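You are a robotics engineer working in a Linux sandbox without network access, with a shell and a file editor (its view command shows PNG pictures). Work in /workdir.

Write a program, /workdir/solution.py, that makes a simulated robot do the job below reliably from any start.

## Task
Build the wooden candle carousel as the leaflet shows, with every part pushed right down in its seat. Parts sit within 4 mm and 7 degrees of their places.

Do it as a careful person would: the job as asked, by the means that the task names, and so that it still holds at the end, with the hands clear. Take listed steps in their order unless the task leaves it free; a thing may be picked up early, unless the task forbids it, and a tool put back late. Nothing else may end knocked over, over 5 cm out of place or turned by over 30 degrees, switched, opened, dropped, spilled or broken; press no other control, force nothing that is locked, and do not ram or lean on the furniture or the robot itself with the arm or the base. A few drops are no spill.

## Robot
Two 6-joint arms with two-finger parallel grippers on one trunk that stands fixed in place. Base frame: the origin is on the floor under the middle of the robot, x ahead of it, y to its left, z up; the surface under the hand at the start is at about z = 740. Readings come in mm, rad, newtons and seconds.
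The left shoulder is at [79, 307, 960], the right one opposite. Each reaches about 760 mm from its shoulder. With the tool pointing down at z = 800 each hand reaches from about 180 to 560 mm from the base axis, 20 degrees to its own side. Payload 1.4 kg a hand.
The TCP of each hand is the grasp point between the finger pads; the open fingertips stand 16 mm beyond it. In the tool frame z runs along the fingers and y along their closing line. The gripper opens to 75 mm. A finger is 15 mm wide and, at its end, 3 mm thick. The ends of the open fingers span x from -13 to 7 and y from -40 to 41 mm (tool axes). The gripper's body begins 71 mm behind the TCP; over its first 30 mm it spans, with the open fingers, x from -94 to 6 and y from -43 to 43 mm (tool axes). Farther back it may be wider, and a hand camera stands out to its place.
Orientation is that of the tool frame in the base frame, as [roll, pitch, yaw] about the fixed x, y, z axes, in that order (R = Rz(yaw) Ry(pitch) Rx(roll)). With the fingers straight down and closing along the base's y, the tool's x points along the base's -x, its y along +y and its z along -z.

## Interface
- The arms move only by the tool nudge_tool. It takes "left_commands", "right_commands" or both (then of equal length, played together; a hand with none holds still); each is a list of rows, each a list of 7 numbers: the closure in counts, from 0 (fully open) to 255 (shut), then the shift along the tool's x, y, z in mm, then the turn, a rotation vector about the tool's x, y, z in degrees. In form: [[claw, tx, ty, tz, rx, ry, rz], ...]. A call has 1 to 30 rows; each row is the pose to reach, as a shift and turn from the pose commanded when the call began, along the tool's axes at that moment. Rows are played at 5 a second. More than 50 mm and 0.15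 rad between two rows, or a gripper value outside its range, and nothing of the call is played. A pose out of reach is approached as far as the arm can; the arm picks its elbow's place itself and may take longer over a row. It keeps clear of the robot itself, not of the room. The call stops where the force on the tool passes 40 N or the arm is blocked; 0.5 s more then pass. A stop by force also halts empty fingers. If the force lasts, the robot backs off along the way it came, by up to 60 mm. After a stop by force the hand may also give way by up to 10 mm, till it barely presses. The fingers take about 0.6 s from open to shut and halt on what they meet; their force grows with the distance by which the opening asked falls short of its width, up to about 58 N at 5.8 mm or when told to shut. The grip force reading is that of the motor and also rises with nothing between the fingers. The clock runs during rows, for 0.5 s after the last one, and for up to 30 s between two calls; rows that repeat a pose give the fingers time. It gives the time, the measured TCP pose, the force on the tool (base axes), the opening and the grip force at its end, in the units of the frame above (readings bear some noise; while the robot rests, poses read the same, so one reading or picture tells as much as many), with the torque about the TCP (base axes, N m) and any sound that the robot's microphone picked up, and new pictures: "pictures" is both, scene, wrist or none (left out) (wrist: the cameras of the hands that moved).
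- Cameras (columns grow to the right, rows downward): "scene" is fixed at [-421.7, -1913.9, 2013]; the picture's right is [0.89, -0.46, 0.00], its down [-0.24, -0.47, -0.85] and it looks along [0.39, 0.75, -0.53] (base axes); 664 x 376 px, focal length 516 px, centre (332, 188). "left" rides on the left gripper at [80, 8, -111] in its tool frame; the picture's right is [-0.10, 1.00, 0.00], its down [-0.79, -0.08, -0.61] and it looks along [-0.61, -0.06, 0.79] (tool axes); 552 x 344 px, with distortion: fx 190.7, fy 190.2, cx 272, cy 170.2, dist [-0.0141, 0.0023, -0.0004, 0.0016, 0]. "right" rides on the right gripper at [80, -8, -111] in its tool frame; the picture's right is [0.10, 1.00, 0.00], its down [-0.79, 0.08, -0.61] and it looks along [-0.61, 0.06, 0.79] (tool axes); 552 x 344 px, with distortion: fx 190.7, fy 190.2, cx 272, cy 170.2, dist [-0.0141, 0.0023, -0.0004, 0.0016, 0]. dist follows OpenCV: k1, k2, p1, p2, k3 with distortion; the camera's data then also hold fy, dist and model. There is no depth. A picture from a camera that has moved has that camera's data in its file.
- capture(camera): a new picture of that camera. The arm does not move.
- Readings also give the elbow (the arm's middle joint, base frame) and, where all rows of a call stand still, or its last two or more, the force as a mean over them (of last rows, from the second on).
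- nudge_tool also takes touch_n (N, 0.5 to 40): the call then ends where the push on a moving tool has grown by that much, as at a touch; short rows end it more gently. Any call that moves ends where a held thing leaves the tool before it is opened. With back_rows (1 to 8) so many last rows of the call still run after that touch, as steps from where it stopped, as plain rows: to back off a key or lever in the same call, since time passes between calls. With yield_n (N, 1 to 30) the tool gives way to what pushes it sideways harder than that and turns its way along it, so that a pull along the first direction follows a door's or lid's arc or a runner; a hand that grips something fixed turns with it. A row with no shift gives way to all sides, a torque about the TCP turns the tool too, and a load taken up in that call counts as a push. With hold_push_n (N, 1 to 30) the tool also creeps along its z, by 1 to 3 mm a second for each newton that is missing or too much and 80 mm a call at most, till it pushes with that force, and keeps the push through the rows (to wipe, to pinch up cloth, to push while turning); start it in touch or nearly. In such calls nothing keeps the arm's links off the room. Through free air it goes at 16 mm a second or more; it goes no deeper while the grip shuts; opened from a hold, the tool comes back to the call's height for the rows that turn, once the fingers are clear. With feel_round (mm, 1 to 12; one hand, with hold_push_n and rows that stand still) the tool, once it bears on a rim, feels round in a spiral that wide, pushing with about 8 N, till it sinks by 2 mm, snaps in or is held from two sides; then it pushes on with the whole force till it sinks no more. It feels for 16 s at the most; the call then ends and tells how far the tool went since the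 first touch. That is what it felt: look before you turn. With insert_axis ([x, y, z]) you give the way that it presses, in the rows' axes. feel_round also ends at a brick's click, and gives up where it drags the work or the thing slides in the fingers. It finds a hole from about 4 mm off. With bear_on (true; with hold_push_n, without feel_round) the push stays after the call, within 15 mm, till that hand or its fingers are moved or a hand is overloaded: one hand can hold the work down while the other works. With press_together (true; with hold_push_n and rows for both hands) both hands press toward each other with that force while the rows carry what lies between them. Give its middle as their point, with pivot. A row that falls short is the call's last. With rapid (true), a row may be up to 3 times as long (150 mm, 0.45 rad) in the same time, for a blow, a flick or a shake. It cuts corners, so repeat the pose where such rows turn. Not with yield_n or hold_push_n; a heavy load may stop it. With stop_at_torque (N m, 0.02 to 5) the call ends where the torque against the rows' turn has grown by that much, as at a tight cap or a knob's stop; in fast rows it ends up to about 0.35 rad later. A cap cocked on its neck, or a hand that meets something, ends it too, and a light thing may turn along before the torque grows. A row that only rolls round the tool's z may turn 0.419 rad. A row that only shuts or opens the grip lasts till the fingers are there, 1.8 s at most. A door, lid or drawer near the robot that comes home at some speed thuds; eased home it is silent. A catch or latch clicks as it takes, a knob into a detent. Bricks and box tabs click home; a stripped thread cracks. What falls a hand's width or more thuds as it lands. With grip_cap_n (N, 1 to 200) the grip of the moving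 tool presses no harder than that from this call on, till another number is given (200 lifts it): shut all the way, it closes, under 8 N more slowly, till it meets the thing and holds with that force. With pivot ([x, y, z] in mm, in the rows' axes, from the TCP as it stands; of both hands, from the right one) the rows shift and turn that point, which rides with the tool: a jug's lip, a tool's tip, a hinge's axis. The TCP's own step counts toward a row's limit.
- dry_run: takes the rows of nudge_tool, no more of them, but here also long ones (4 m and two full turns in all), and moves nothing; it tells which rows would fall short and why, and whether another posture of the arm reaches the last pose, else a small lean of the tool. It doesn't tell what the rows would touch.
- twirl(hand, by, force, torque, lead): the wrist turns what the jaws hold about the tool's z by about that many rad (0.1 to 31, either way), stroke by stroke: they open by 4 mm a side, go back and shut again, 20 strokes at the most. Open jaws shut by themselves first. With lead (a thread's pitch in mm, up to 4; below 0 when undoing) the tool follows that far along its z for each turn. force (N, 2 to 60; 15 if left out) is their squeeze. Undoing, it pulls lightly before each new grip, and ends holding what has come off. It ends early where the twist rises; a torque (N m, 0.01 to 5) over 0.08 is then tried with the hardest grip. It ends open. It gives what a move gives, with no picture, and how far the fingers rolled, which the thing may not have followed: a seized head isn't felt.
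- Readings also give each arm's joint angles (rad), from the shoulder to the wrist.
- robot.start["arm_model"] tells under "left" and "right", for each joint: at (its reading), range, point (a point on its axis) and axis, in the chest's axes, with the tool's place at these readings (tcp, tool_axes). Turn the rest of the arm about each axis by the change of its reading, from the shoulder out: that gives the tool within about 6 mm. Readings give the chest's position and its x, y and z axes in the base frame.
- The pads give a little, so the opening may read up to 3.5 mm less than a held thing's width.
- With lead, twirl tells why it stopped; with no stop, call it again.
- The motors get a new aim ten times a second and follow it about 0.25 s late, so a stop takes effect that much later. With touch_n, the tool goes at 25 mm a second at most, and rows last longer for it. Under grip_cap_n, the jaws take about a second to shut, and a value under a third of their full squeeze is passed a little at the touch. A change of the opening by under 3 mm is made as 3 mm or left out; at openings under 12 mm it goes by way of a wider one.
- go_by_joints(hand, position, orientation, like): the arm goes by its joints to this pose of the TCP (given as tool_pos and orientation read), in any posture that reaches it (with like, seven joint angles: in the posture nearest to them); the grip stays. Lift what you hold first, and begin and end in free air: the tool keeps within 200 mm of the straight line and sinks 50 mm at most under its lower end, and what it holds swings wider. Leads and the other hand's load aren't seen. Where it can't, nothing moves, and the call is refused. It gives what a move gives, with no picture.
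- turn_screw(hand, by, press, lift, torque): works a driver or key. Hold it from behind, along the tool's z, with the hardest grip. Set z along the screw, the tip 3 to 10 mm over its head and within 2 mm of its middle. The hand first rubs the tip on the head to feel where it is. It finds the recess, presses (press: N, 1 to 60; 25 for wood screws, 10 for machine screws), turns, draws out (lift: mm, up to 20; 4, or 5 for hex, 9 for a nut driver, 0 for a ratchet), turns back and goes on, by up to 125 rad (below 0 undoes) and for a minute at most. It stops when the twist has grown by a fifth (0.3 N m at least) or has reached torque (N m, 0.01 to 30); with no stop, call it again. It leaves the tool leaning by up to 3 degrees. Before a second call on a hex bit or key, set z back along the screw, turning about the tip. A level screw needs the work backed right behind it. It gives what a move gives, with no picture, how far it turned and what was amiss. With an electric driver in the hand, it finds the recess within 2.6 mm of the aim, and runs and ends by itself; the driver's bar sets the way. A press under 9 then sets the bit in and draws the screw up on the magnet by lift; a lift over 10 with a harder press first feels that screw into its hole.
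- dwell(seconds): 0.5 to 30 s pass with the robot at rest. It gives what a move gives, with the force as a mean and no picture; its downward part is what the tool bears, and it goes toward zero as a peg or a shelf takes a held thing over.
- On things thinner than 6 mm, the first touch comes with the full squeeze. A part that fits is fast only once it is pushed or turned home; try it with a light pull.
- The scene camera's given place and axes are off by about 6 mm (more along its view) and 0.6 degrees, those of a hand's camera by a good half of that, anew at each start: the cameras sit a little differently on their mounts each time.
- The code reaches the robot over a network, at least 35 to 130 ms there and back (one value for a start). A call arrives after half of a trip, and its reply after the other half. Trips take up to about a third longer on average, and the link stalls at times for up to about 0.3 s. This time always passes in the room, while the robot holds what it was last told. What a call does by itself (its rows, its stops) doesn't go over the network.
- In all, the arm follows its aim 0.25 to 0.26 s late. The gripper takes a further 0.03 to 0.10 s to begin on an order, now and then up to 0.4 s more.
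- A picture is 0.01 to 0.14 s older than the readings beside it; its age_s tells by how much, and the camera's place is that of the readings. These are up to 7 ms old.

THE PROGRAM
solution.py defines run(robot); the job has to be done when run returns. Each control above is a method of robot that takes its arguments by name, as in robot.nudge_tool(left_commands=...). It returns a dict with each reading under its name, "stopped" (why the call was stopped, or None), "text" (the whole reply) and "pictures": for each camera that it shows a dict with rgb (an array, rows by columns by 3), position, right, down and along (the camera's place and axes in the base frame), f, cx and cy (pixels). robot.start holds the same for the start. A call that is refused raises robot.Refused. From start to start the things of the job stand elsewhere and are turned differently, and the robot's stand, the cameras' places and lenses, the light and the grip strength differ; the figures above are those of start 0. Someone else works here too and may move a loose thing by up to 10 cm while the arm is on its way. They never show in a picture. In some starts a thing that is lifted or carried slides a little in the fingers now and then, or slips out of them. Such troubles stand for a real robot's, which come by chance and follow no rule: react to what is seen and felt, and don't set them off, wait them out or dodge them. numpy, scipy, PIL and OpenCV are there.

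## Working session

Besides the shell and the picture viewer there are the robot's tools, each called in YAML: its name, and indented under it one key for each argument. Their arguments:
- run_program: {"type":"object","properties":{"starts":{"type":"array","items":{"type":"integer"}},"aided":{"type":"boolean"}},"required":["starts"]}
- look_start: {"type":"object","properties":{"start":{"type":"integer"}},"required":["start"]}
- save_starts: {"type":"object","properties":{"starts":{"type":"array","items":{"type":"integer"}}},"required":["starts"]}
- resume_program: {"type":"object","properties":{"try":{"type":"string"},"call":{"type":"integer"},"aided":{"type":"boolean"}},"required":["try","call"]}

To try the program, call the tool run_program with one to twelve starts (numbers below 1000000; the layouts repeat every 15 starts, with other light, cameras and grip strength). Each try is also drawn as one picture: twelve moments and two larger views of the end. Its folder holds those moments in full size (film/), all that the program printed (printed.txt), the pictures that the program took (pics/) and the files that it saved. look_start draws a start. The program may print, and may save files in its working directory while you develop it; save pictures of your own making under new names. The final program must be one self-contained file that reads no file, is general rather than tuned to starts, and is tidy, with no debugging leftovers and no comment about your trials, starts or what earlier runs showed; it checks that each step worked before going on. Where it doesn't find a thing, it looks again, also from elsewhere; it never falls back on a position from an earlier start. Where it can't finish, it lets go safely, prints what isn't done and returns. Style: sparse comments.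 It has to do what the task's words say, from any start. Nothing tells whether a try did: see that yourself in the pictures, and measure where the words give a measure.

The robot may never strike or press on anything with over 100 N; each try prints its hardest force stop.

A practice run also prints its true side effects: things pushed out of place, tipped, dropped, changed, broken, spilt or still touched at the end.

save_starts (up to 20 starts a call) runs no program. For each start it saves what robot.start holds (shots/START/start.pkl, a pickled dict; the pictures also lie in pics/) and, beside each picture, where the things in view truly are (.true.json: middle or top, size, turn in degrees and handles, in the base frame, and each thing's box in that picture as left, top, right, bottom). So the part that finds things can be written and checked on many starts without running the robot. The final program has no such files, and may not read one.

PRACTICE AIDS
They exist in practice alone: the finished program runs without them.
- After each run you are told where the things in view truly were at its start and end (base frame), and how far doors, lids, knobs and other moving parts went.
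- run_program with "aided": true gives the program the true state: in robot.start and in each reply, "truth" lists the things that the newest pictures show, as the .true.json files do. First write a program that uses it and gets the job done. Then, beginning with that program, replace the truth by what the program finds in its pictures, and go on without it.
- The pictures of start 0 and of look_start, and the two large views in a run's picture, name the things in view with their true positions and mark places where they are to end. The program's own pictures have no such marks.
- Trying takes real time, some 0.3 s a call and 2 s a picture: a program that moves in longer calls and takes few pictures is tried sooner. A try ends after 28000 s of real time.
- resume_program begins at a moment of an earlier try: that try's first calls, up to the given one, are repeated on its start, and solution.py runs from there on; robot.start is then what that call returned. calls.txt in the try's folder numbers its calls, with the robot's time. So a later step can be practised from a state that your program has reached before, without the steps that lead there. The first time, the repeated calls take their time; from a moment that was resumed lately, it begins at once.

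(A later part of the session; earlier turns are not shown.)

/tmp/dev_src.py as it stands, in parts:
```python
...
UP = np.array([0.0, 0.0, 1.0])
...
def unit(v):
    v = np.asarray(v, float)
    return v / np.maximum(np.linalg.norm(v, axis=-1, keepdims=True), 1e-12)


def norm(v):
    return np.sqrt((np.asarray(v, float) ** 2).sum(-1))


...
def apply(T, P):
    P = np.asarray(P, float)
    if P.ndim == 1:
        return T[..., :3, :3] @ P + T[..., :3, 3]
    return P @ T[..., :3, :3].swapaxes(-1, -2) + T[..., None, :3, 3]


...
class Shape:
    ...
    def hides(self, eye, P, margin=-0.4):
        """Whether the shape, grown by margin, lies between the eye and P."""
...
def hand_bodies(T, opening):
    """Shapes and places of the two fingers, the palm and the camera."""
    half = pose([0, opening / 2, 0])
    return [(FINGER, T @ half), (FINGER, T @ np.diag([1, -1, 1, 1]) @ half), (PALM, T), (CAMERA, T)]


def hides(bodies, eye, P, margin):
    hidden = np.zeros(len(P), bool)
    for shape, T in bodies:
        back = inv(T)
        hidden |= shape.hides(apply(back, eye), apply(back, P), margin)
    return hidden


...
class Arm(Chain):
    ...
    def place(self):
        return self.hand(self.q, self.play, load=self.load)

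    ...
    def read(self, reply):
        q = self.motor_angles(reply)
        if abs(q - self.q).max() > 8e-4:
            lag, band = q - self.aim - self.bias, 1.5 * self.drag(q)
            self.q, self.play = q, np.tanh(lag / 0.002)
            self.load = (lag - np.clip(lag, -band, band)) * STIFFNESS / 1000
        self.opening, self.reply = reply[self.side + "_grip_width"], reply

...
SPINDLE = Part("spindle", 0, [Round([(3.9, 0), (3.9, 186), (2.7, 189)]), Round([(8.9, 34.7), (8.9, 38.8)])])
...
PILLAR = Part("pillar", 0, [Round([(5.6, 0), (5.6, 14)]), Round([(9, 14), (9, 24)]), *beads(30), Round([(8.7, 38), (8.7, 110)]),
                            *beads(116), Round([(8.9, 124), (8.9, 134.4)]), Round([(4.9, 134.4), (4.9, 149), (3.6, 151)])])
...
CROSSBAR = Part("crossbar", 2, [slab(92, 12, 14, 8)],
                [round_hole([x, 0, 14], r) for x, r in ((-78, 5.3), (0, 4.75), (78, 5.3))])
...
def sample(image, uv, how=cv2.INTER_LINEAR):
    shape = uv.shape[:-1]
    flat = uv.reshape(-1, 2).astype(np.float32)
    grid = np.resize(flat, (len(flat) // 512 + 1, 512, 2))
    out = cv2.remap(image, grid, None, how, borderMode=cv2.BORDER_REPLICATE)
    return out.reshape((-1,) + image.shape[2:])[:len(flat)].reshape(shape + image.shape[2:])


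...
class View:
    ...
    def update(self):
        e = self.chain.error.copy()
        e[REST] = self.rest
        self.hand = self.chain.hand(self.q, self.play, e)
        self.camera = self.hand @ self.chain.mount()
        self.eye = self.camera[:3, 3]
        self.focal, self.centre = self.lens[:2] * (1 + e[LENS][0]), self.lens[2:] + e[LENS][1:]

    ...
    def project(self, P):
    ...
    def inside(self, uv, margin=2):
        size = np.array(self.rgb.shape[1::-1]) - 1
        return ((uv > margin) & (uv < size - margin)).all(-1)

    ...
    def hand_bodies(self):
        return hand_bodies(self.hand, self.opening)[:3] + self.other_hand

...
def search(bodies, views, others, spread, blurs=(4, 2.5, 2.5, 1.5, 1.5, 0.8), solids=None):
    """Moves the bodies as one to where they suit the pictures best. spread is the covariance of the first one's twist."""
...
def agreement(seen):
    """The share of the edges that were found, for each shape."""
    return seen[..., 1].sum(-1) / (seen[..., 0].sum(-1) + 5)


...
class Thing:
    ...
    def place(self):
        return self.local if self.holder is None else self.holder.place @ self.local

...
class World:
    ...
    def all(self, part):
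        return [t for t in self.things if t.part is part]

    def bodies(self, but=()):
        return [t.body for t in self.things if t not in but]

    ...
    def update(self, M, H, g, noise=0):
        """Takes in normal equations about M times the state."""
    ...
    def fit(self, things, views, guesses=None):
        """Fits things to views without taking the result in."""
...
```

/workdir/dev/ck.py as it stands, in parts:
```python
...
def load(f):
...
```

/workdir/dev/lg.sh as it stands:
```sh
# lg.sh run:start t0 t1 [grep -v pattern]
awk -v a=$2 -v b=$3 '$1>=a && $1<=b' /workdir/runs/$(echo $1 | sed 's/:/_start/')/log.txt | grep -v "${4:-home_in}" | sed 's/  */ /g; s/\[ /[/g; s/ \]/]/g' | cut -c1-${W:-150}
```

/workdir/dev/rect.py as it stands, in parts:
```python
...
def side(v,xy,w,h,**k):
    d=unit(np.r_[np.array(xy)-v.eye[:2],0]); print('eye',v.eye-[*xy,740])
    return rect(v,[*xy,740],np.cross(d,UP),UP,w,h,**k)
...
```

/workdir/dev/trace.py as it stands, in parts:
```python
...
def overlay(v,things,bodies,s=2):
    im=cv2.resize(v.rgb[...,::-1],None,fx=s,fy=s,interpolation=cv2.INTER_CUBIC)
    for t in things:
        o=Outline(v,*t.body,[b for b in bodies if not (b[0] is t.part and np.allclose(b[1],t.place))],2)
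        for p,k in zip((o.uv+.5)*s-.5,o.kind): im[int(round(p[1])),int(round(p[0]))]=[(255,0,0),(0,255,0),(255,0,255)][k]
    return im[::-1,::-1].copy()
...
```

```bash
cd /workdir; export OMP_NUM_THREADS=1 OPENBLAS_NUM_THREADS=1; W=150 sh dev/lg.sh 034:4 1125 1160 'home_in\|homed' | grep see; cat dev/mm.py
```

```text
1125.3 see#127 v220,221 base 0.75 cros* 0.75 spin 0.75 pill 0.58 pill 0.63
1125.3 seen [1.1 0.2 3.1] [-0.6 0.7 0.9] Fz -0.4 w 23.0
1134.0 see#128 v222,223 base 0.73 cros* 0.75 spin 0.75 pill 0.59 pill 0.58
1146.2 see#129 v224,225 base 0.76 cros* 0.74 spin 0.75 pill 0.58 pill 0.62
1146.2 seen [1.6 0. 2.7] [-0.1 0.2 0.2] Fz 0.4 w 23.0
1156.1 see#130 v226,227 base 0.72 cros* 0.75 spin 0.77 pill 0.56 pill 0.61
import sys,cv2,numpy as np,glob
# m.py run:n:x:y:half ... (tag h for lookout)
ims=[]
for a in sys.argv[2:]:
    r,s,n,*b=a.split(':'); t='h' if n[0]=='h' else 's'; n=int(n.strip('h'))
    im=cv2.imread(f'/workdir/runs/{r}_start{s}/{t}{n:04d}.jpg')
    if b: x,y,h=map(int,b); im=im[max(y-h,0):y+h,max(x-h,0):x+h]
    else: im=im[:,208:896]
    im=cv2.resize(im,(450,450),interpolation=cv2.INTER_AREA if im.shape[0]>450 else cv2.INTER_CUBIC); cv2.putText(im,a,(3,16),0,.5,(0,255,255),1); ims.append(im)
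c=int(sys.argv[1]); ims+=[ims[0]*0]*(-len(ims)%c)
cv2.imwrite('/workdir/v/a.png',np.vstack([np.hstack(ims[i:i+c]) for i in range(0,len(ims),c)]))
```

```bash
cd /workdir; export OMP_NUM_THREADS=1 OPENBLAS_NUM_THREADS=1; cat > /tmp/t11.py <<'E'
exec(open('/workdir/dev/ck.py').read())
ims=[]
for n in (220,221,222,223):
    j=load('runs/034_start4/v%04d.pkl'%n); w=j.world; v=j.v
    ts=[t for t in w.things if t.part in (PILLAR,CROSSBAR,SPINDLE)]
    j.see=None
    for t in ts: w.update(*w.fit([t],[v])[2]); v.update()
    im=overlay(v,ts,w.bodies(),5); H,W=im.shape[:2]
    c=v.project(apply(w.all(SPINDLE)[0].place,UP*140)); x,y=int(W-5*c[0]),int(H-5*c[1])
    im=np.pad(im,((500,500),(500,500),(0,0)))[y+500-250:y+500+330,x+500-400:x+500+400]; ims.append(im)
cv2.imwrite('v/a.png',np.vstack([np.hstack(ims[i:i+2]) for i in (0,2)])); print('ok')
E
python3 /tmp/t11.py | cat
```

```text
ok
```

View /workdir/v/a.png

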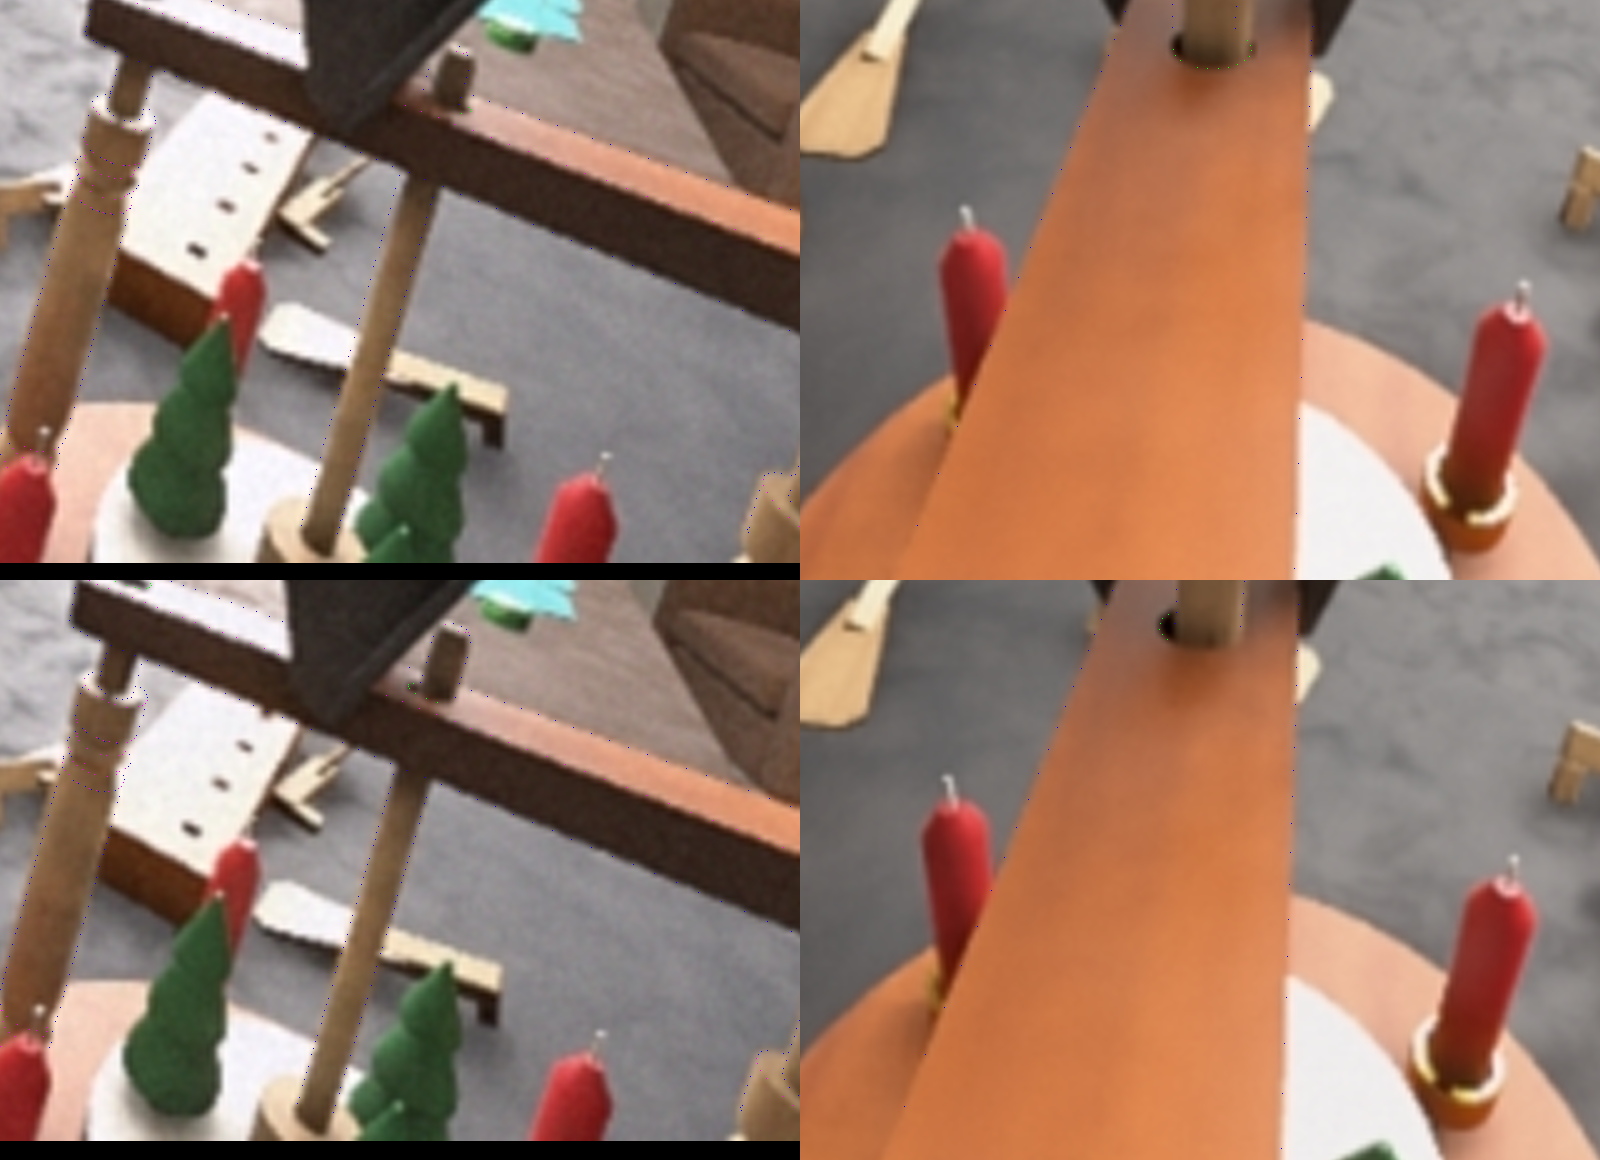

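```bash
cd /workdir; export OMP_NUM_THREADS=1 OPENBLAS_NUM_THREADS=1; cat > /tmp/t12.py <<'E'
exec(open('/workdir/dev/ck.py').read())
import re
zs=np.arange(-3,155,0.5); rs=np.arange(-14,14.01,.25); G=[];Wt=[]
for s in (1,3,4,7,8):
    d='runs/034_start%d/'%s; ns=set()
    for l in open(d+'log.txt'):
        m=re.search(r'see#(\d+) v([\d,]+) (.*)',l)
        if m and re.search(r'pill\*? 0\.[4-9]',m[3]): ns|=set(map(int,m[2].split(',')))
    for n in sorted(ns):
        j=load(d+'v%04d.pkl'%n); w=j.world; v=j.v
        for t in w.all(PILLAR):
            dist=norm(t.middle-v.eye)
            if dist>230 or abs(unit(t.middle-v.eye)@t.place[:3,2])>0.6: continue
            pl,seen,fit=w.fit([t],[v])
            if agreement(seen)[0]<0.4: continue
            w.update(*fit); v.update(); T=t.place
            A=apply(T,np.outer(zs,UP)); side=unit(np.cross(T[:3,2],v.eye-A)); P=A[:,None]+side[:,None]*rs[:,None]
            uv=v.project(P); flat=P.reshape(-1,3)
            ok=v.inside(uv,3)&~(hides(w.bodies([t])+v.hand_bodies(),v.eye,flat,1)).reshape(uv.shape[:2])
            ok&=(abs(unit(A-v.eye)@T[:3,2])<0.5)[:,None]
            im=sample(v.rgb.astype(np.float32),uv,cv2.INTER_CUBIC); g=norm(np.gradient(im,axis=1))/(im.mean(2)+30); g=np.minimum(g,0.12)
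            wt=ok*(150/norm(A-v.eye))[:,None]**2; G.append(g*wt); Wt.append(wt)
print(len(G)); M=np.sum(G,0)/(np.sum(Wt,0)+1e-6); M=(M+M[:,::-1])/2
half=M[:,len(rs)//2:]; r=rs[len(rs)//2:]
out=[]
for z,h in zip(zs,half):
    k=12+np.argmax(h[12:-1]); out.append(r[k]+.25*.5*(h[k+1]-h[k-1])/max(2*h[k]-h[k-1]-h[k+1],1e-9))
print(' '.join('%g:%.1f'%(z,o) for z,o in list(zip(zs,out))[::3]))
im=cv2.resize((M.T/M.max()*255).astype(np.uint8),(len(zs)*5,int(len(rs)*2.5))); cv2.imwrite('v/a.png',im)
E
python3 /tmp/t12.py | cat
```

```text
146
-3:2.5 -1.5:4.5 0:5.6 1.5:5.8 3:5.8 4.5:5.8 6:5.7 7.5:5.8 9:5.8 10.5:7.3 12:8.7 13.5:8.9 15:8.9 16.5:8.9 18:9.0 19.5:8.9 21:8.9 22.5:8.9 24:8.8 25.5:8.1 27:7.2 28.5:8.1 30:8.8 31.5:8.2 33:7.1 34.5:7.2 36:7.6 37.5:7.8 39:8.1 40.5:8.7 42:8.9 43.5:9.0 45:9.0 46.5:9.0 48:9.0 49.5:9.2 51:9.1 52.5:8.8 54:8.9 55.5:8.8 57:8.9 58.5:9.0 60:8.9 61.5:8.9 63:9.0 64.5:9.0 66:8.9 67.5:9.0 69:8.8 70.5:8.8 72:8.9 73.5:8.8 75:8.9 76.5:8.8 78:8.8 79.5:8.8 81:8.8 82.5:8.7 84:8.8 85.5:9.0 87:9.0 88.5:8.9 90:8.8 91.5:8.8 93:8.8 94.5:8.9 96:8.9 97.5:8.9 99:8.9 100.5:8.8 102:8.7 103.5:8.6 105:8.2 106.5:8.0 108:7.5 109.5:7.2 111:7.0 112.5:7.1 114:7.3 115.5:8.3 117:7.7 118.5:7.0 120:7.7 121.5:8.4 123:8.5 124.5:8.7 126:8.6 127.5:8.6 129:8.6 130.5:8.6 132:8.7 133.5:4.3 135:4.3 136.5:4.6 138:4.5 139.5:4.9 141:4.9 142.5:4.9 144:4.9 145.5:4.9 147:4.9 148.5:4.4 150:4.2 151.5:3.4 153:3.1 154.5:4.5
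```

```bash
cd /workdir && ls && ls src dev && wc -l src/*.py && cat dev/limits && nproc
```

```text
dev
pics
runs
shots
solution.py
src
start0
v
dev:
__pycache__
allk.sh
an1.py
an2.py
an3.py
an4.py
an5.py
an6.py
an7.py
an8.py
build.py
cam.py
ck.py
cl.py
closeups.py
dims.py
ed.py
fake.py
fake2.py
hand1.py
kin.py
kinsim.py
ks.sh
ld.py
lg.sh
lib0.py
lib1.py
lib2.py
limits
lock0
lock1
maps.py
mk7.py
mm.py
mont.py
plot.py
r0.py
r1.py
rect.py
sfm.py
sh.py
ss.py
sv.py
t_board.py
t_cal.py
t_find.py
t_holds.py
t_plan.py
t_plan2.py
t_turn.py
t_turn2.py
top.py
topv.py
trace.py
truths.py
vis.py
x_post.py
x_trees.py
zz.py

src:
00_head.py
05_shape.py
10_arm.py
12_motion.py
15_parts.py
20_view.py
30_calib.py
35_fit.py
40_world.py
45_room.py
50_grasps.py
55_plan.py
60_survey.py
62_find.py
64_move.py
66_look.py
70_handle.py
75_seat.py
80_job.py
    96 src/00_head.py
   181 src/05_shape.py
   126 src/10_arm.py
   174 src/12_motion.py
    98 src/15_parts.py
   142 src/20_view.py
    99 src/30_calib.py
   133 src/35_fit.py
   164 src/40_world.py
   156 src/45_room.py
   161 src/50_grasps.py
   127 src/55_plan.py
    30 src/60_survey.py
   243 src/62_find.py
   121 src/64_move.py
   210 src/66_look.py
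   227 src/70_handle.py
   257 src/75_seat.py
   225 src/80_job.py
  2970 total
dict(trouble=8,sim=2400,real=3900)
2
```

```bash
cd /workdir && cat src/00_head.py src/05_shape.py src/15_parts.py
```

```text
"""Builds the candle carousel: spindle, turntable, trees, pillars, candles, crossbar, hub, vanes."""
import collections
import contextlib
import copy
import functools
import itertools

import cv2
import numpy as np
from scipy import ndimage
from scipy.linalg import block_diag
from scipy.spatial import ConvexHull, cKDTree
from scipy.spatial.transform import Rotation

UP = np.array([0.0, 0.0, 1.0])
EX, EY = np.eye(3)[:2]
ORIGIN = np.zeros(3)
DEG = np.pi / 180
TABLE = 740.0
SIDES = ("left", "right")
RANDOM = np.random.default_rng(0)


# ---------------------------------------------------------------- geometry

def unit(v):
    v = np.asarray(v, float)
    return v / np.maximum(np.linalg.norm(v, axis=-1, keepdims=True), 1e-12)


def norm(v):
    return np.sqrt((np.asarray(v, float) ** 2).sum(-1))


def skew(v):
    m = np.zeros(v.shape[:-1] + (3, 3))
    m[..., 2, 1], m[..., 0, 2], m[..., 1, 0] = v[..., 0], v[..., 1], v[..., 2]
    return m - m.swapaxes(-1, -2)


def rotation(v):
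    v = np.asarray(v, float)
    a = np.maximum(norm(v), 1e-12)[..., None, None]
    k = skew(v) / a
    return np.eye(3) + np.sin(a) * k + (1 - np.cos(a)) * (k @ k)


def rotvec(R):
    return Rotation.from_matrix(R.reshape(-1, 3, 3)).as_rotvec().reshape(R.shape[:-1])


def pose(p=(0, 0, 0), R=np.eye(3)):
    p = np.asarray(p, float)
    T = np.zeros(np.broadcast_shapes(p.shape[:-1], R.shape[:-2]) + (4, 4))
    T[..., :3, :3], T[..., :3, 3], T[..., 3, 3] = R, p, 1
    return T


def turn(axis, angle):
    return pose(R=rotation(np.multiply.outer(angle, axis)))


def inv(T):
    Rt = T[..., :3, :3].swapaxes(-1, -2)
    return pose(-(Rt @ T[..., :3, 3:])[..., 0], Rt)


def apply(T, P):
    P = np.asarray(P, float)
    if P.ndim == 1:
        return T[..., :3, :3] @ P + T[..., :3, 3]
    return P @ T[..., :3, :3].swapaxes(-1, -2) + T[..., None, :3, 3]


def moved(T, twist):
    """T shifted and turned about its own origin, along the outer axes."""
    return pose(T[..., :3, 3] + twist[..., :3], rotation(twist[..., 3:]) @ T[..., :3, :3])


def offset(T, origin):
    return np.concatenate([T[..., :3, 3] - origin[..., :3, 3],
                           rotvec(T[..., :3, :3] @ origin[..., :3, :3].swapaxes(-1, -2))], -1)


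def shifted(T, d):
    return pose(d) @ T


def wrap(a):
    return (a + np.pi) % (2 * np.pi) - np.pi


def aimed(heading, tilt):
    """Tool orientation with level jaws, the fingers leaning by tilt toward heading."""
    return turn(UP, heading) @ turn(EY, np.pi - np.asarray(tilt))



# ---------------------------------------------------------------- shapes

WOOD, RED, GREEN, WHITE, BLACK = range(5)
FAR = 30.0


def ring(radius, spacing):
    a = np.linspace(0, 2 * np.pi, max(int(2 * np.pi * radius / spacing), 8), endpoint=False)
    return np.c_[np.cos(a), np.sin(a), 0 * a]


def between(a, b, spacing):
    n = int(norm(np.subtract(b, a)) / spacing) + 1
    return np.add(a, np.outer((np.arange(n) + 0.5) / n, np.subtract(b, a)))


def table_of(*columns):
    n = max(len(c) for c in columns if np.ndim(c) == 2)
    return np.hstack([np.broadcast_to(c, (n, np.shape(c)[-1] if np.ndim(c) else 1)) for c in columns])


class Round:
    """A convex turned solid, given by its (radius, height) pairs from below.

    Rows of edges: place, direction, the two faces' normals, colour, is it a hole's rim.
    Rows of flanks: place on the axis, radius, normal (outward, upward), colour.
    """

    def __init__(self, profile, colour=WOOD, at=(0, 0)):
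        outline = np.array([(0, profile[0][1]), *profile, (0, profile[-1][1])], float)
        normals = unit(np.diff(outline, axis=0)[:, ::-1] * [1, -1])
        at, widest = np.array([*at, 0.0]), outline[:, 0].max()
        spacing, around = 1.5 + widest / 30, ring(1, 2 * np.arccos(widest / (widest + 0.2)))
        self.planes, self.edges, self.flanks, self.surface = [], [], [], []
        for k, (a, b) in enumerate(itertools.pairwise(outline)):
            n, before = normals[k], normals[k - 1]
            sides = (around if abs(n[0]) > 1e-6 else around[:1]) * n[0] + UP * n[1]
            self.planes.append(table_of(sides, -(sides @ at + n @ a)[:, None]))
            self.surface += [at + ring(r, 3) * r + UP * z for r, z in between(a, b, 3)]
            if k:
                out = ring(a[0], spacing)
                self.edges.append(table_of(at + out * a[0] + UP * a[1], np.cross(UP, out),
                                           out * before[0] + UP * before[1], out * n[0] + UP * n[1], colour, 0))
            if abs(n[0]) > 1e-6:
                r, z = between(a, b, spacing).T
                self.flanks.append(table_of(at + np.outer(z, UP), r[:, None], n, colour))
        self.corners = np.concatenate([at + around * r + UP * z for r, z in profile])


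class Block:
    """The convex hull of some corners."""

    def __init__(self, corners, colour=WOOD):
        self.corners = np.array(corners, float)
        hull = ConvexHull(self.corners)
        self.planes, self.edges, self.flanks, self.surface = [np.unique(hull.equations.round(4), axis=0)], [], [], []
        for f, (corner, normal) in enumerate(zip(self.corners[hull.simplices], hull.equations[:, :3])):
            for k, g in enumerate(hull.neighbors[f]):
                a, b, other = corner[k - 1], corner[k - 2], hull.equations[g, :3]
                if g > f and normal @ other < 0.999:
                    self.edges.append(table_of(between(a, b, 1.5 + norm(b - a) / 80), unit(b - a), normal, other, colour, 0))
                    self.surface.append(between(a, b, 3))
            self.surface += [between(corner[0] + t * (corner[1] - corner[0]), corner[0] + t * (corner[2] - corner[0]), 4)
                             for t in between([0], [1], 4 / norm(corner - corner[0]).max())[:, 0]]


def box(x, y, z, colour=WOOD):
    return Block(list(itertools.product(x, y, z)), colour)


def round_hole(centre, radius, colour=WOOD):
    out = ring(radius, 1.2)
    return table_of(centre + out * radius, np.cross(UP, out), UP, -out, colour, 1)


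def square_hole(seat, width, colour=WOOD):
    sides = [(seat @ turn(UP, k * np.pi / 2))[:3, :3].T for k in range(4)]
    return np.concatenate([table_of(seat[:3, 3] + between(x - y, x + y, 2.4 / width) * width / 2, y, UP, -x, colour, 1)
                           for x, y, _ in sides])


def thinned(P, spacing):
    cells = np.floor(P / spacing).astype(np.int64) @ [1, 1 << 20, 1 << 40]
    return P[np.unique(cells, return_index=True)[1]]


class Shape:
    """A union of convex solids, with the rims of its holes."""

    def __init__(self, solids, holes=()):
        self.solids = [np.concatenate(s.planes).astype(np.float32) for s in solids]
        self.hulls = [s.corners for s in solids]
        self.corners = np.concatenate(self.hulls)
        self.middle = (self.corners.min(0) + self.corners.max(0)) / 2
        self.radius = norm(self.corners - self.middle).max()
        self.flanks = np.concatenate([np.zeros((0, 7))] + [f for s in solids for f in s.flanks])
        edges = np.concatenate([e for s in solids for e in s.edges] + list(holes))
        self.edges = edges[self.distance(edges[:, :3]) > -0.4]
        surface = np.concatenate([p for s in solids for p in s.surface] + [self.corners])
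        self.surface = thinned(surface[self.distance(surface) > -0.4], 2.5)

    def distance(self, P):
        """How far P lies outside, at the least."""
        flat = np.ascontiguousarray(P.reshape(-1, 3).T, np.float32)
        return np.min([(s[:, :3] @ flat + s[:, 3:]).max(0) for s in self.solids], 0).reshape(P.shape[:-1])

    def field(self):
        cell = max(1.0, self.radius / 50)
        low = self.corners.min(0) - FAR
        axes = [np.arange(a, b + cell, cell) for a, b in zip(low, self.corners.max(0) + FAR)]
        slices = [self.distance(np.stack(np.meshgrid(x, *axes[1:], indexing="ij"), -1)[0]) for x in axes[0]]
        return low.astype(np.float32), cell, np.minimum(slices, FAR).astype(np.float16)

    def gap(self, P):
        """The same from a table, and no farther than FAR."""
        low, cell, values = self.field
        k = ((P - low) * np.float32(1 / cell) + np.float32(0.5)).astype(np.int32)
        return values.ravel()[np.ravel_multi_index(np.moveaxis(k, -1, 0), values.shape, mode="clip")]

    def hides(self, eye, P, margin=-0.4):
        """Whether the shape, grown by margin, lies between the eye and P."""
        hidden = np.zeros(len(P), bool)
        d = P - eye
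        t = np.clip(d @ (self.middle - eye) / (d * d).sum(1), 0, 1)
        near = np.nonzero(norm(eye + d * t[:, None] - self.middle) < self.radius + margin + 1)[0]
        d = np.ascontiguousarray(d[near].T, np.float32)
        for s in self.solids if len(near) else ():
            slope = s[:, :3] @ d
            cross = (margin - s[:, 3] - s[:, :3] @ eye).astype(np.float32)[:, None] / np.where(slope == 0, 1e-9, slope)
            hidden[near] |= np.where(slope < 0, cross, 0).max(0, initial=0) < np.where(slope >= 0, cross, 1).min(0, initial=1)
        return hidden

    def outline(self, eye):
        """Edges as seen from eye: place, direction, outward, colour, kind (0 outline, 1 hole's rim, 2 crease)."""
        e = self.edges
        first, second = (((eye - e[:, :3]) * e[:, k:k + 3]).sum(1) > 0 for k in (6, 9))
        rim = e[:, 13] > 0
        crease = first & second & ~rim & ((e[:, 6:9] * e[:, 9:12]).sum(1) < 0.6)
        keep = np.where(rim, first, (first != second) | crease)
        rows = [np.c_[e[:, :6], np.where(rim[:, None], e[:, 9:12], e[:, 6:9] + e[:, 9:12]), e[:, 12], rim + 2 * crease][keep]]
        f = self.flanks
        to_eye = eye - f[:, :3]
        cosine = (f[:, 3] - f[:, 5] / f[:, 4] * to_eye[:, 2]) / np.maximum(norm(to_eye[:, :2]), 1e-6)
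        f, to_eye, cosine = (a[abs(cosine) < 0.98] for a in (f, to_eye, cosine))
        for side in (-1, 1):
            a = np.arctan2(to_eye[:, 1], to_eye[:, 0]) + side * np.arccos(cosine)
            out = np.c_[np.cos(a), np.sin(a), 0 * a]
            rows.append(np.c_[f[:, :3] + out * f[:, 3:4], UP * f[:, 4:5] - out * f[:, 5:6],
                              out * f[:, 4:5] + UP * f[:, 5:6], f[:, 6], 0 * a])
        return np.concatenate(rows)


def wedge(*sections):
    """A piece of the finger: sections of (z, least x, thickness), its pad in the plane y = 0."""
    return Block([(x, y, z) for z, back, thick in sections for x in (back, 6.5) for y in (0, thick)], BLACK)


FINGER = Shape([wedge((16, -5, 2.5), (2, -13, 3.5), (-18, -32, 7.5)),
                wedge((-18, -32, 7.5), (-44, -58, 19), (-55, -74, 25), (-71, -74, 25)),
                wedge((-55, -74, 25), (-60, -95, 25), (-71, -95, 25))])
PALM = Shape([box((-95, 6.5), (-43, 43), (-92, -62), BLACK), box((-97, -60), (-25, 25), (-111, -90), BLACK),
              Round([(30, -205), (30, -90)], BLACK, (-45, 0))])
CAMERA = Shape([Block([(x, y, z) for x, z in ((82, -105), (101, -124), (86, -137), (67, -120)) for y in (-22, 22)], BLACK),
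                box((-20, 70), (-12, 12), (-129, -119), BLACK)])


def hand_bodies(T, opening):
    """Shapes and places of the two fingers, the palm and the camera."""
    half = pose([0, opening / 2, 0])
    return [(FINGER, T @ half), (FINGER, T @ np.diag([1, -1, 1, 1]) @ half), (PALM, T), (CAMERA, T)]


def hides(bodies, eye, P, margin):
    hidden = np.zeros(len(P), bool)
    for shape, T in bodies:
        back = inv(T)
        hidden |= shape.hides(apply(back, eye), apply(back, P), margin)
    return hidden

# ---------------------------------------------------------------- the kit

def slab(x, y, height, corner):
    cuts = (0, corner), (0.3 * corner, 0.3 * corner), (corner, 0)
    return Block([(sx * (x - a), sy * (y - b), z) for sx in (-1, 1) for sy in (-1, 1) for a, b in cuts for z in (0, height)])


def spokes(count, radius, z):
    return [turn(UP, 2 * np.pi * k / count) @ pose([radius, 0, z]) for k in range(count)]


def beads(z):
    """The turned ring between two necks of a pillar."""
    return [Round([(9, z - 6), (7, z - 3)]), Round([(7, z - 3), (9, z), (7, z + 3)]), Round([(7, z + 3), (8.7, z + 8)])]


class Part(Shape):
    """A shape of the kit. It looks the same in so many turns about z (0 for a round one)."""

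    def __init__(self, name, turns, solids, holes=()):
        super().__init__(solids, holes)
        self.name, self.turns = name, turns


CUPS = [pose([x, y, 30.5]) for x in (-49.5, 49.5) for y in (-58, 58)]
PILLAR_HOLES, TREE_HOLES, VANE_HOLES = spokes(2, 78, 20), spokes(3, 34, 8.5), spokes(6, 21, 14.7)
BOARD_HOLES = [pose([48 * k - 120, -13, 24]) for k in range(6)]
BLADE = pose([0, 0, 7.35]) @ turn(EX, 30 * DEG)

BASE = Part("base", 2, [Round([(98, 0), (98, 20)]), Round([(8.9, 20), (8.9, 35.5)])]
            + [Round([(10, 20), (10, 30.5)], at=c[:2, 3]) for c in CUPS],
            [round_hole([0, 0, 35.5], 4.2)] + [round_hole(h[:3, 3], 6) for h in PILLAR_HOLES]
            + [round_hole(c[:3, 3], 7.4) for c in CUPS])
SPINDLE = Part("spindle", 0, [Round([(3.9, 0), (3.9, 186), (2.7, 189)]), Round([(8.9, 34.7), (8.9, 38.8)])])
TURNTABLE = Part("turntable", 3, [Round([(50, 8.3), (50, 8.5)], WHITE), Round([(50, 0), (50, 8.3)]), Round([(11.9, 8.5), (11.9, 27)])],
                 [round_hole([0, 0, 27], 4.2)] + [round_hole(h[:3, 3], 3.4, WHITE) for h in TREE_HOLES])
TREE = Part("tree", 0, [Round([(3.15, 0), (3.15, 8)]), Round([(7.7, 8), (7.7, 13)]), Round([(13, 13), (8, 28.5)], GREEN),
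                        Round([(10.6, 28.5), (5.4, 43.7)], GREEN), Round([(7.7, 43.7), (1, 62)], GREEN)])
PILLAR = Part("pillar", 0, [Round([(5.6, 0), (5.6, 14)]), Round([(9, 14), (9, 24)]), *beads(30), Round([(8.7, 38), (8.7, 110)]),
                            *beads(116), Round([(8.9, 124), (8.9, 134.4)]), Round([(4.9, 134.4), (4.9, 149), (3.6, 151)])])
CANDLE = Part("candle", 0, [Round([(6.85, 0), (6.85, 62), (2.5, 69)], RED)])
CROSSBAR = Part("crossbar", 2, [slab(92, 12, 14, 8)],
                [round_hole([x, 0, 14], r) for x, r in ((-78, 5.3), (0, 4.75), (78, 5.3))])
HUB = Part("hub", 6, [Round([(29, 0), (29, 14.7)], RED), Round([(9, 14.7), (9, 23.7), (4.9, 28)]),
                      Round([(4.9, 28), (6.9, 33.4), (3.7, 39)])], [square_hole(h, 8, RED) for h in VANE_HOLES])
VANE = Part("vane", 1, [box((-3.75, 3.75), (-3.75, 3.75), (-14, 0)), box((-3.75, 45.7), (-4.73, 4.73), (0, 12.7)),
                        Block(apply(BLADE, [(x, s * w, z) for x, w in ((30, 8.1), (84.2, 20.2), (90.2, 13.2))
                                            for s in (-1, 1) for z in (-1.5, 1.5)]))])
BOARD = Part("board", 1, [slab(146, 31, 24, 3)], [square_hole(h, 8.5) for h in BOARD_HOLES])
RACK = Part("rack", 1, [slab(126, 52, 24, 3)], [round_hole([x, -30, 24], 3.5) for x in (-52, 0, 52)])
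STORED = {SPINDLE: (RACK, [pose([0, y, 4]) for y in (-30, 30)]),
          PILLAR: (RACK, [pose([x, y, 10]) for x in (-52, 52) for y in (-30, 30)]),
          CANDLE: (RACK, [pose([x, y, 4]) for x in (-104, 104) for y in (-30, 30)]),
          VANE: (BOARD, [turn(UP, a) @ h @ pose(UP * 1.7) @ turn(UP, b * DEG)
                         for h in BOARD_HOLES for a in (0, np.pi) for b in (-90, 90)])}
KIT = {BASE: 1, RACK: 1, BOARD: 1, SPINDLE: 1, PILLAR: 2, CANDLE: 4, TURNTABLE: 1, HUB: 1, TREE: 3, CROSSBAR: 1, VANE: 6}


def resting(part, up, above=0.0):
    """The part on the table, with this one of its directions upward."""
    up = unit(up)
    T = pose(R=rotation(unit(np.cross(up, UP) + 1e-9 * EX) * np.arccos(up[2]))) @ pose(-part.middle)
    return shifted(T, UP * (TABLE + above - apply(T, part.corners)[:, 2].min()))


ON_BLADE, ON_SIDE = np.array([-0.213, -0.489, 0.846]), np.array([0.139, -0.988, 0.069])
LYING = {TREE: (1, 0, -0.14), CANDLE: EX, PILLAR: EX, SPINDLE: (1, 0, 0.035)}
TIPS = {VANE: np.array([0, 0, -14.0])}


class Step:
    """A step of the leaflet: the seats of a part in its holder, how far it travels into them, and the last push (N)."""

    def __init__(self, part, holder, seats, depth, push, guides):
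        self.part, self.holder, self.seats, self.depth, self.push, self.guides = part, holder, seats, depth, push, guides
        count = {CROSSBAR: 2, VANE: 1}.get(part, 36)
        self.turns, self.lift = turn(UP, 2 * np.pi * np.arange(count) / count), depth + 16
        more = {TURNTABLE: [UP * 27], CROSSBAR: [(-78, 0, 16.6), (78, 0, 16.6)]}.get(part, [])
        self.mouths = np.array([TIPS.get(part, ORIGIN) + UP * depth, *more])


def sunk(holes, depth):
    return [hole @ pose(-UP * depth) for hole in holes]


STEPS = [Step(SPINDLE, BASE, [pose(UP * 4.3)], 31.2, 7, [BASE]),
         Step(TURNTABLE, BASE, [pose(UP * 43.2)], 150, 4, [BASE, SPINDLE]),
         Step(TREE, TURNTABLE, sunk(TREE_HOLES, 8), 8, 6, [BASE, TURNTABLE, SPINDLE, TREE]),
         Step(PILLAR, BASE, sunk(PILLAR_HOLES, 14), 14, 8, [BASE]),
         Step(CANDLE, BASE, sunk(CUPS, 10.5), 10.5, 8, [BASE]),
         Step(CROSSBAR, BASE, [pose(UP * 140.4)], 53, 7, [BASE, SPINDLE, PILLAR]),
         Step(HUB, BASE, [pose(UP * 172)], 21.3, 5, [BASE, SPINDLE, CROSSBAR]),
         Step(VANE, HUB, VANE_HOLES, 14, 5, [BASE, HUB, VANE])]
STEP_OF = {step.part: step for step in STEPS}
PEGS = {SPINDLE: (0.15, 1.8, 3), TREE: (0.17, 1.4, 2), PILLAR: (0.15, 2, 3), CANDLE: (0.15, 2, 2.5)}  # lean, lead (mm), push (N)
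WHEELS = TURNTABLE, HUB
BUILT = {s.part: (s.holder, [seat @ T for seat in s.seats for T in s.turns[:36 // s.part.turns if s.part in WHEELS else 1]]) for s in STEPS}
```

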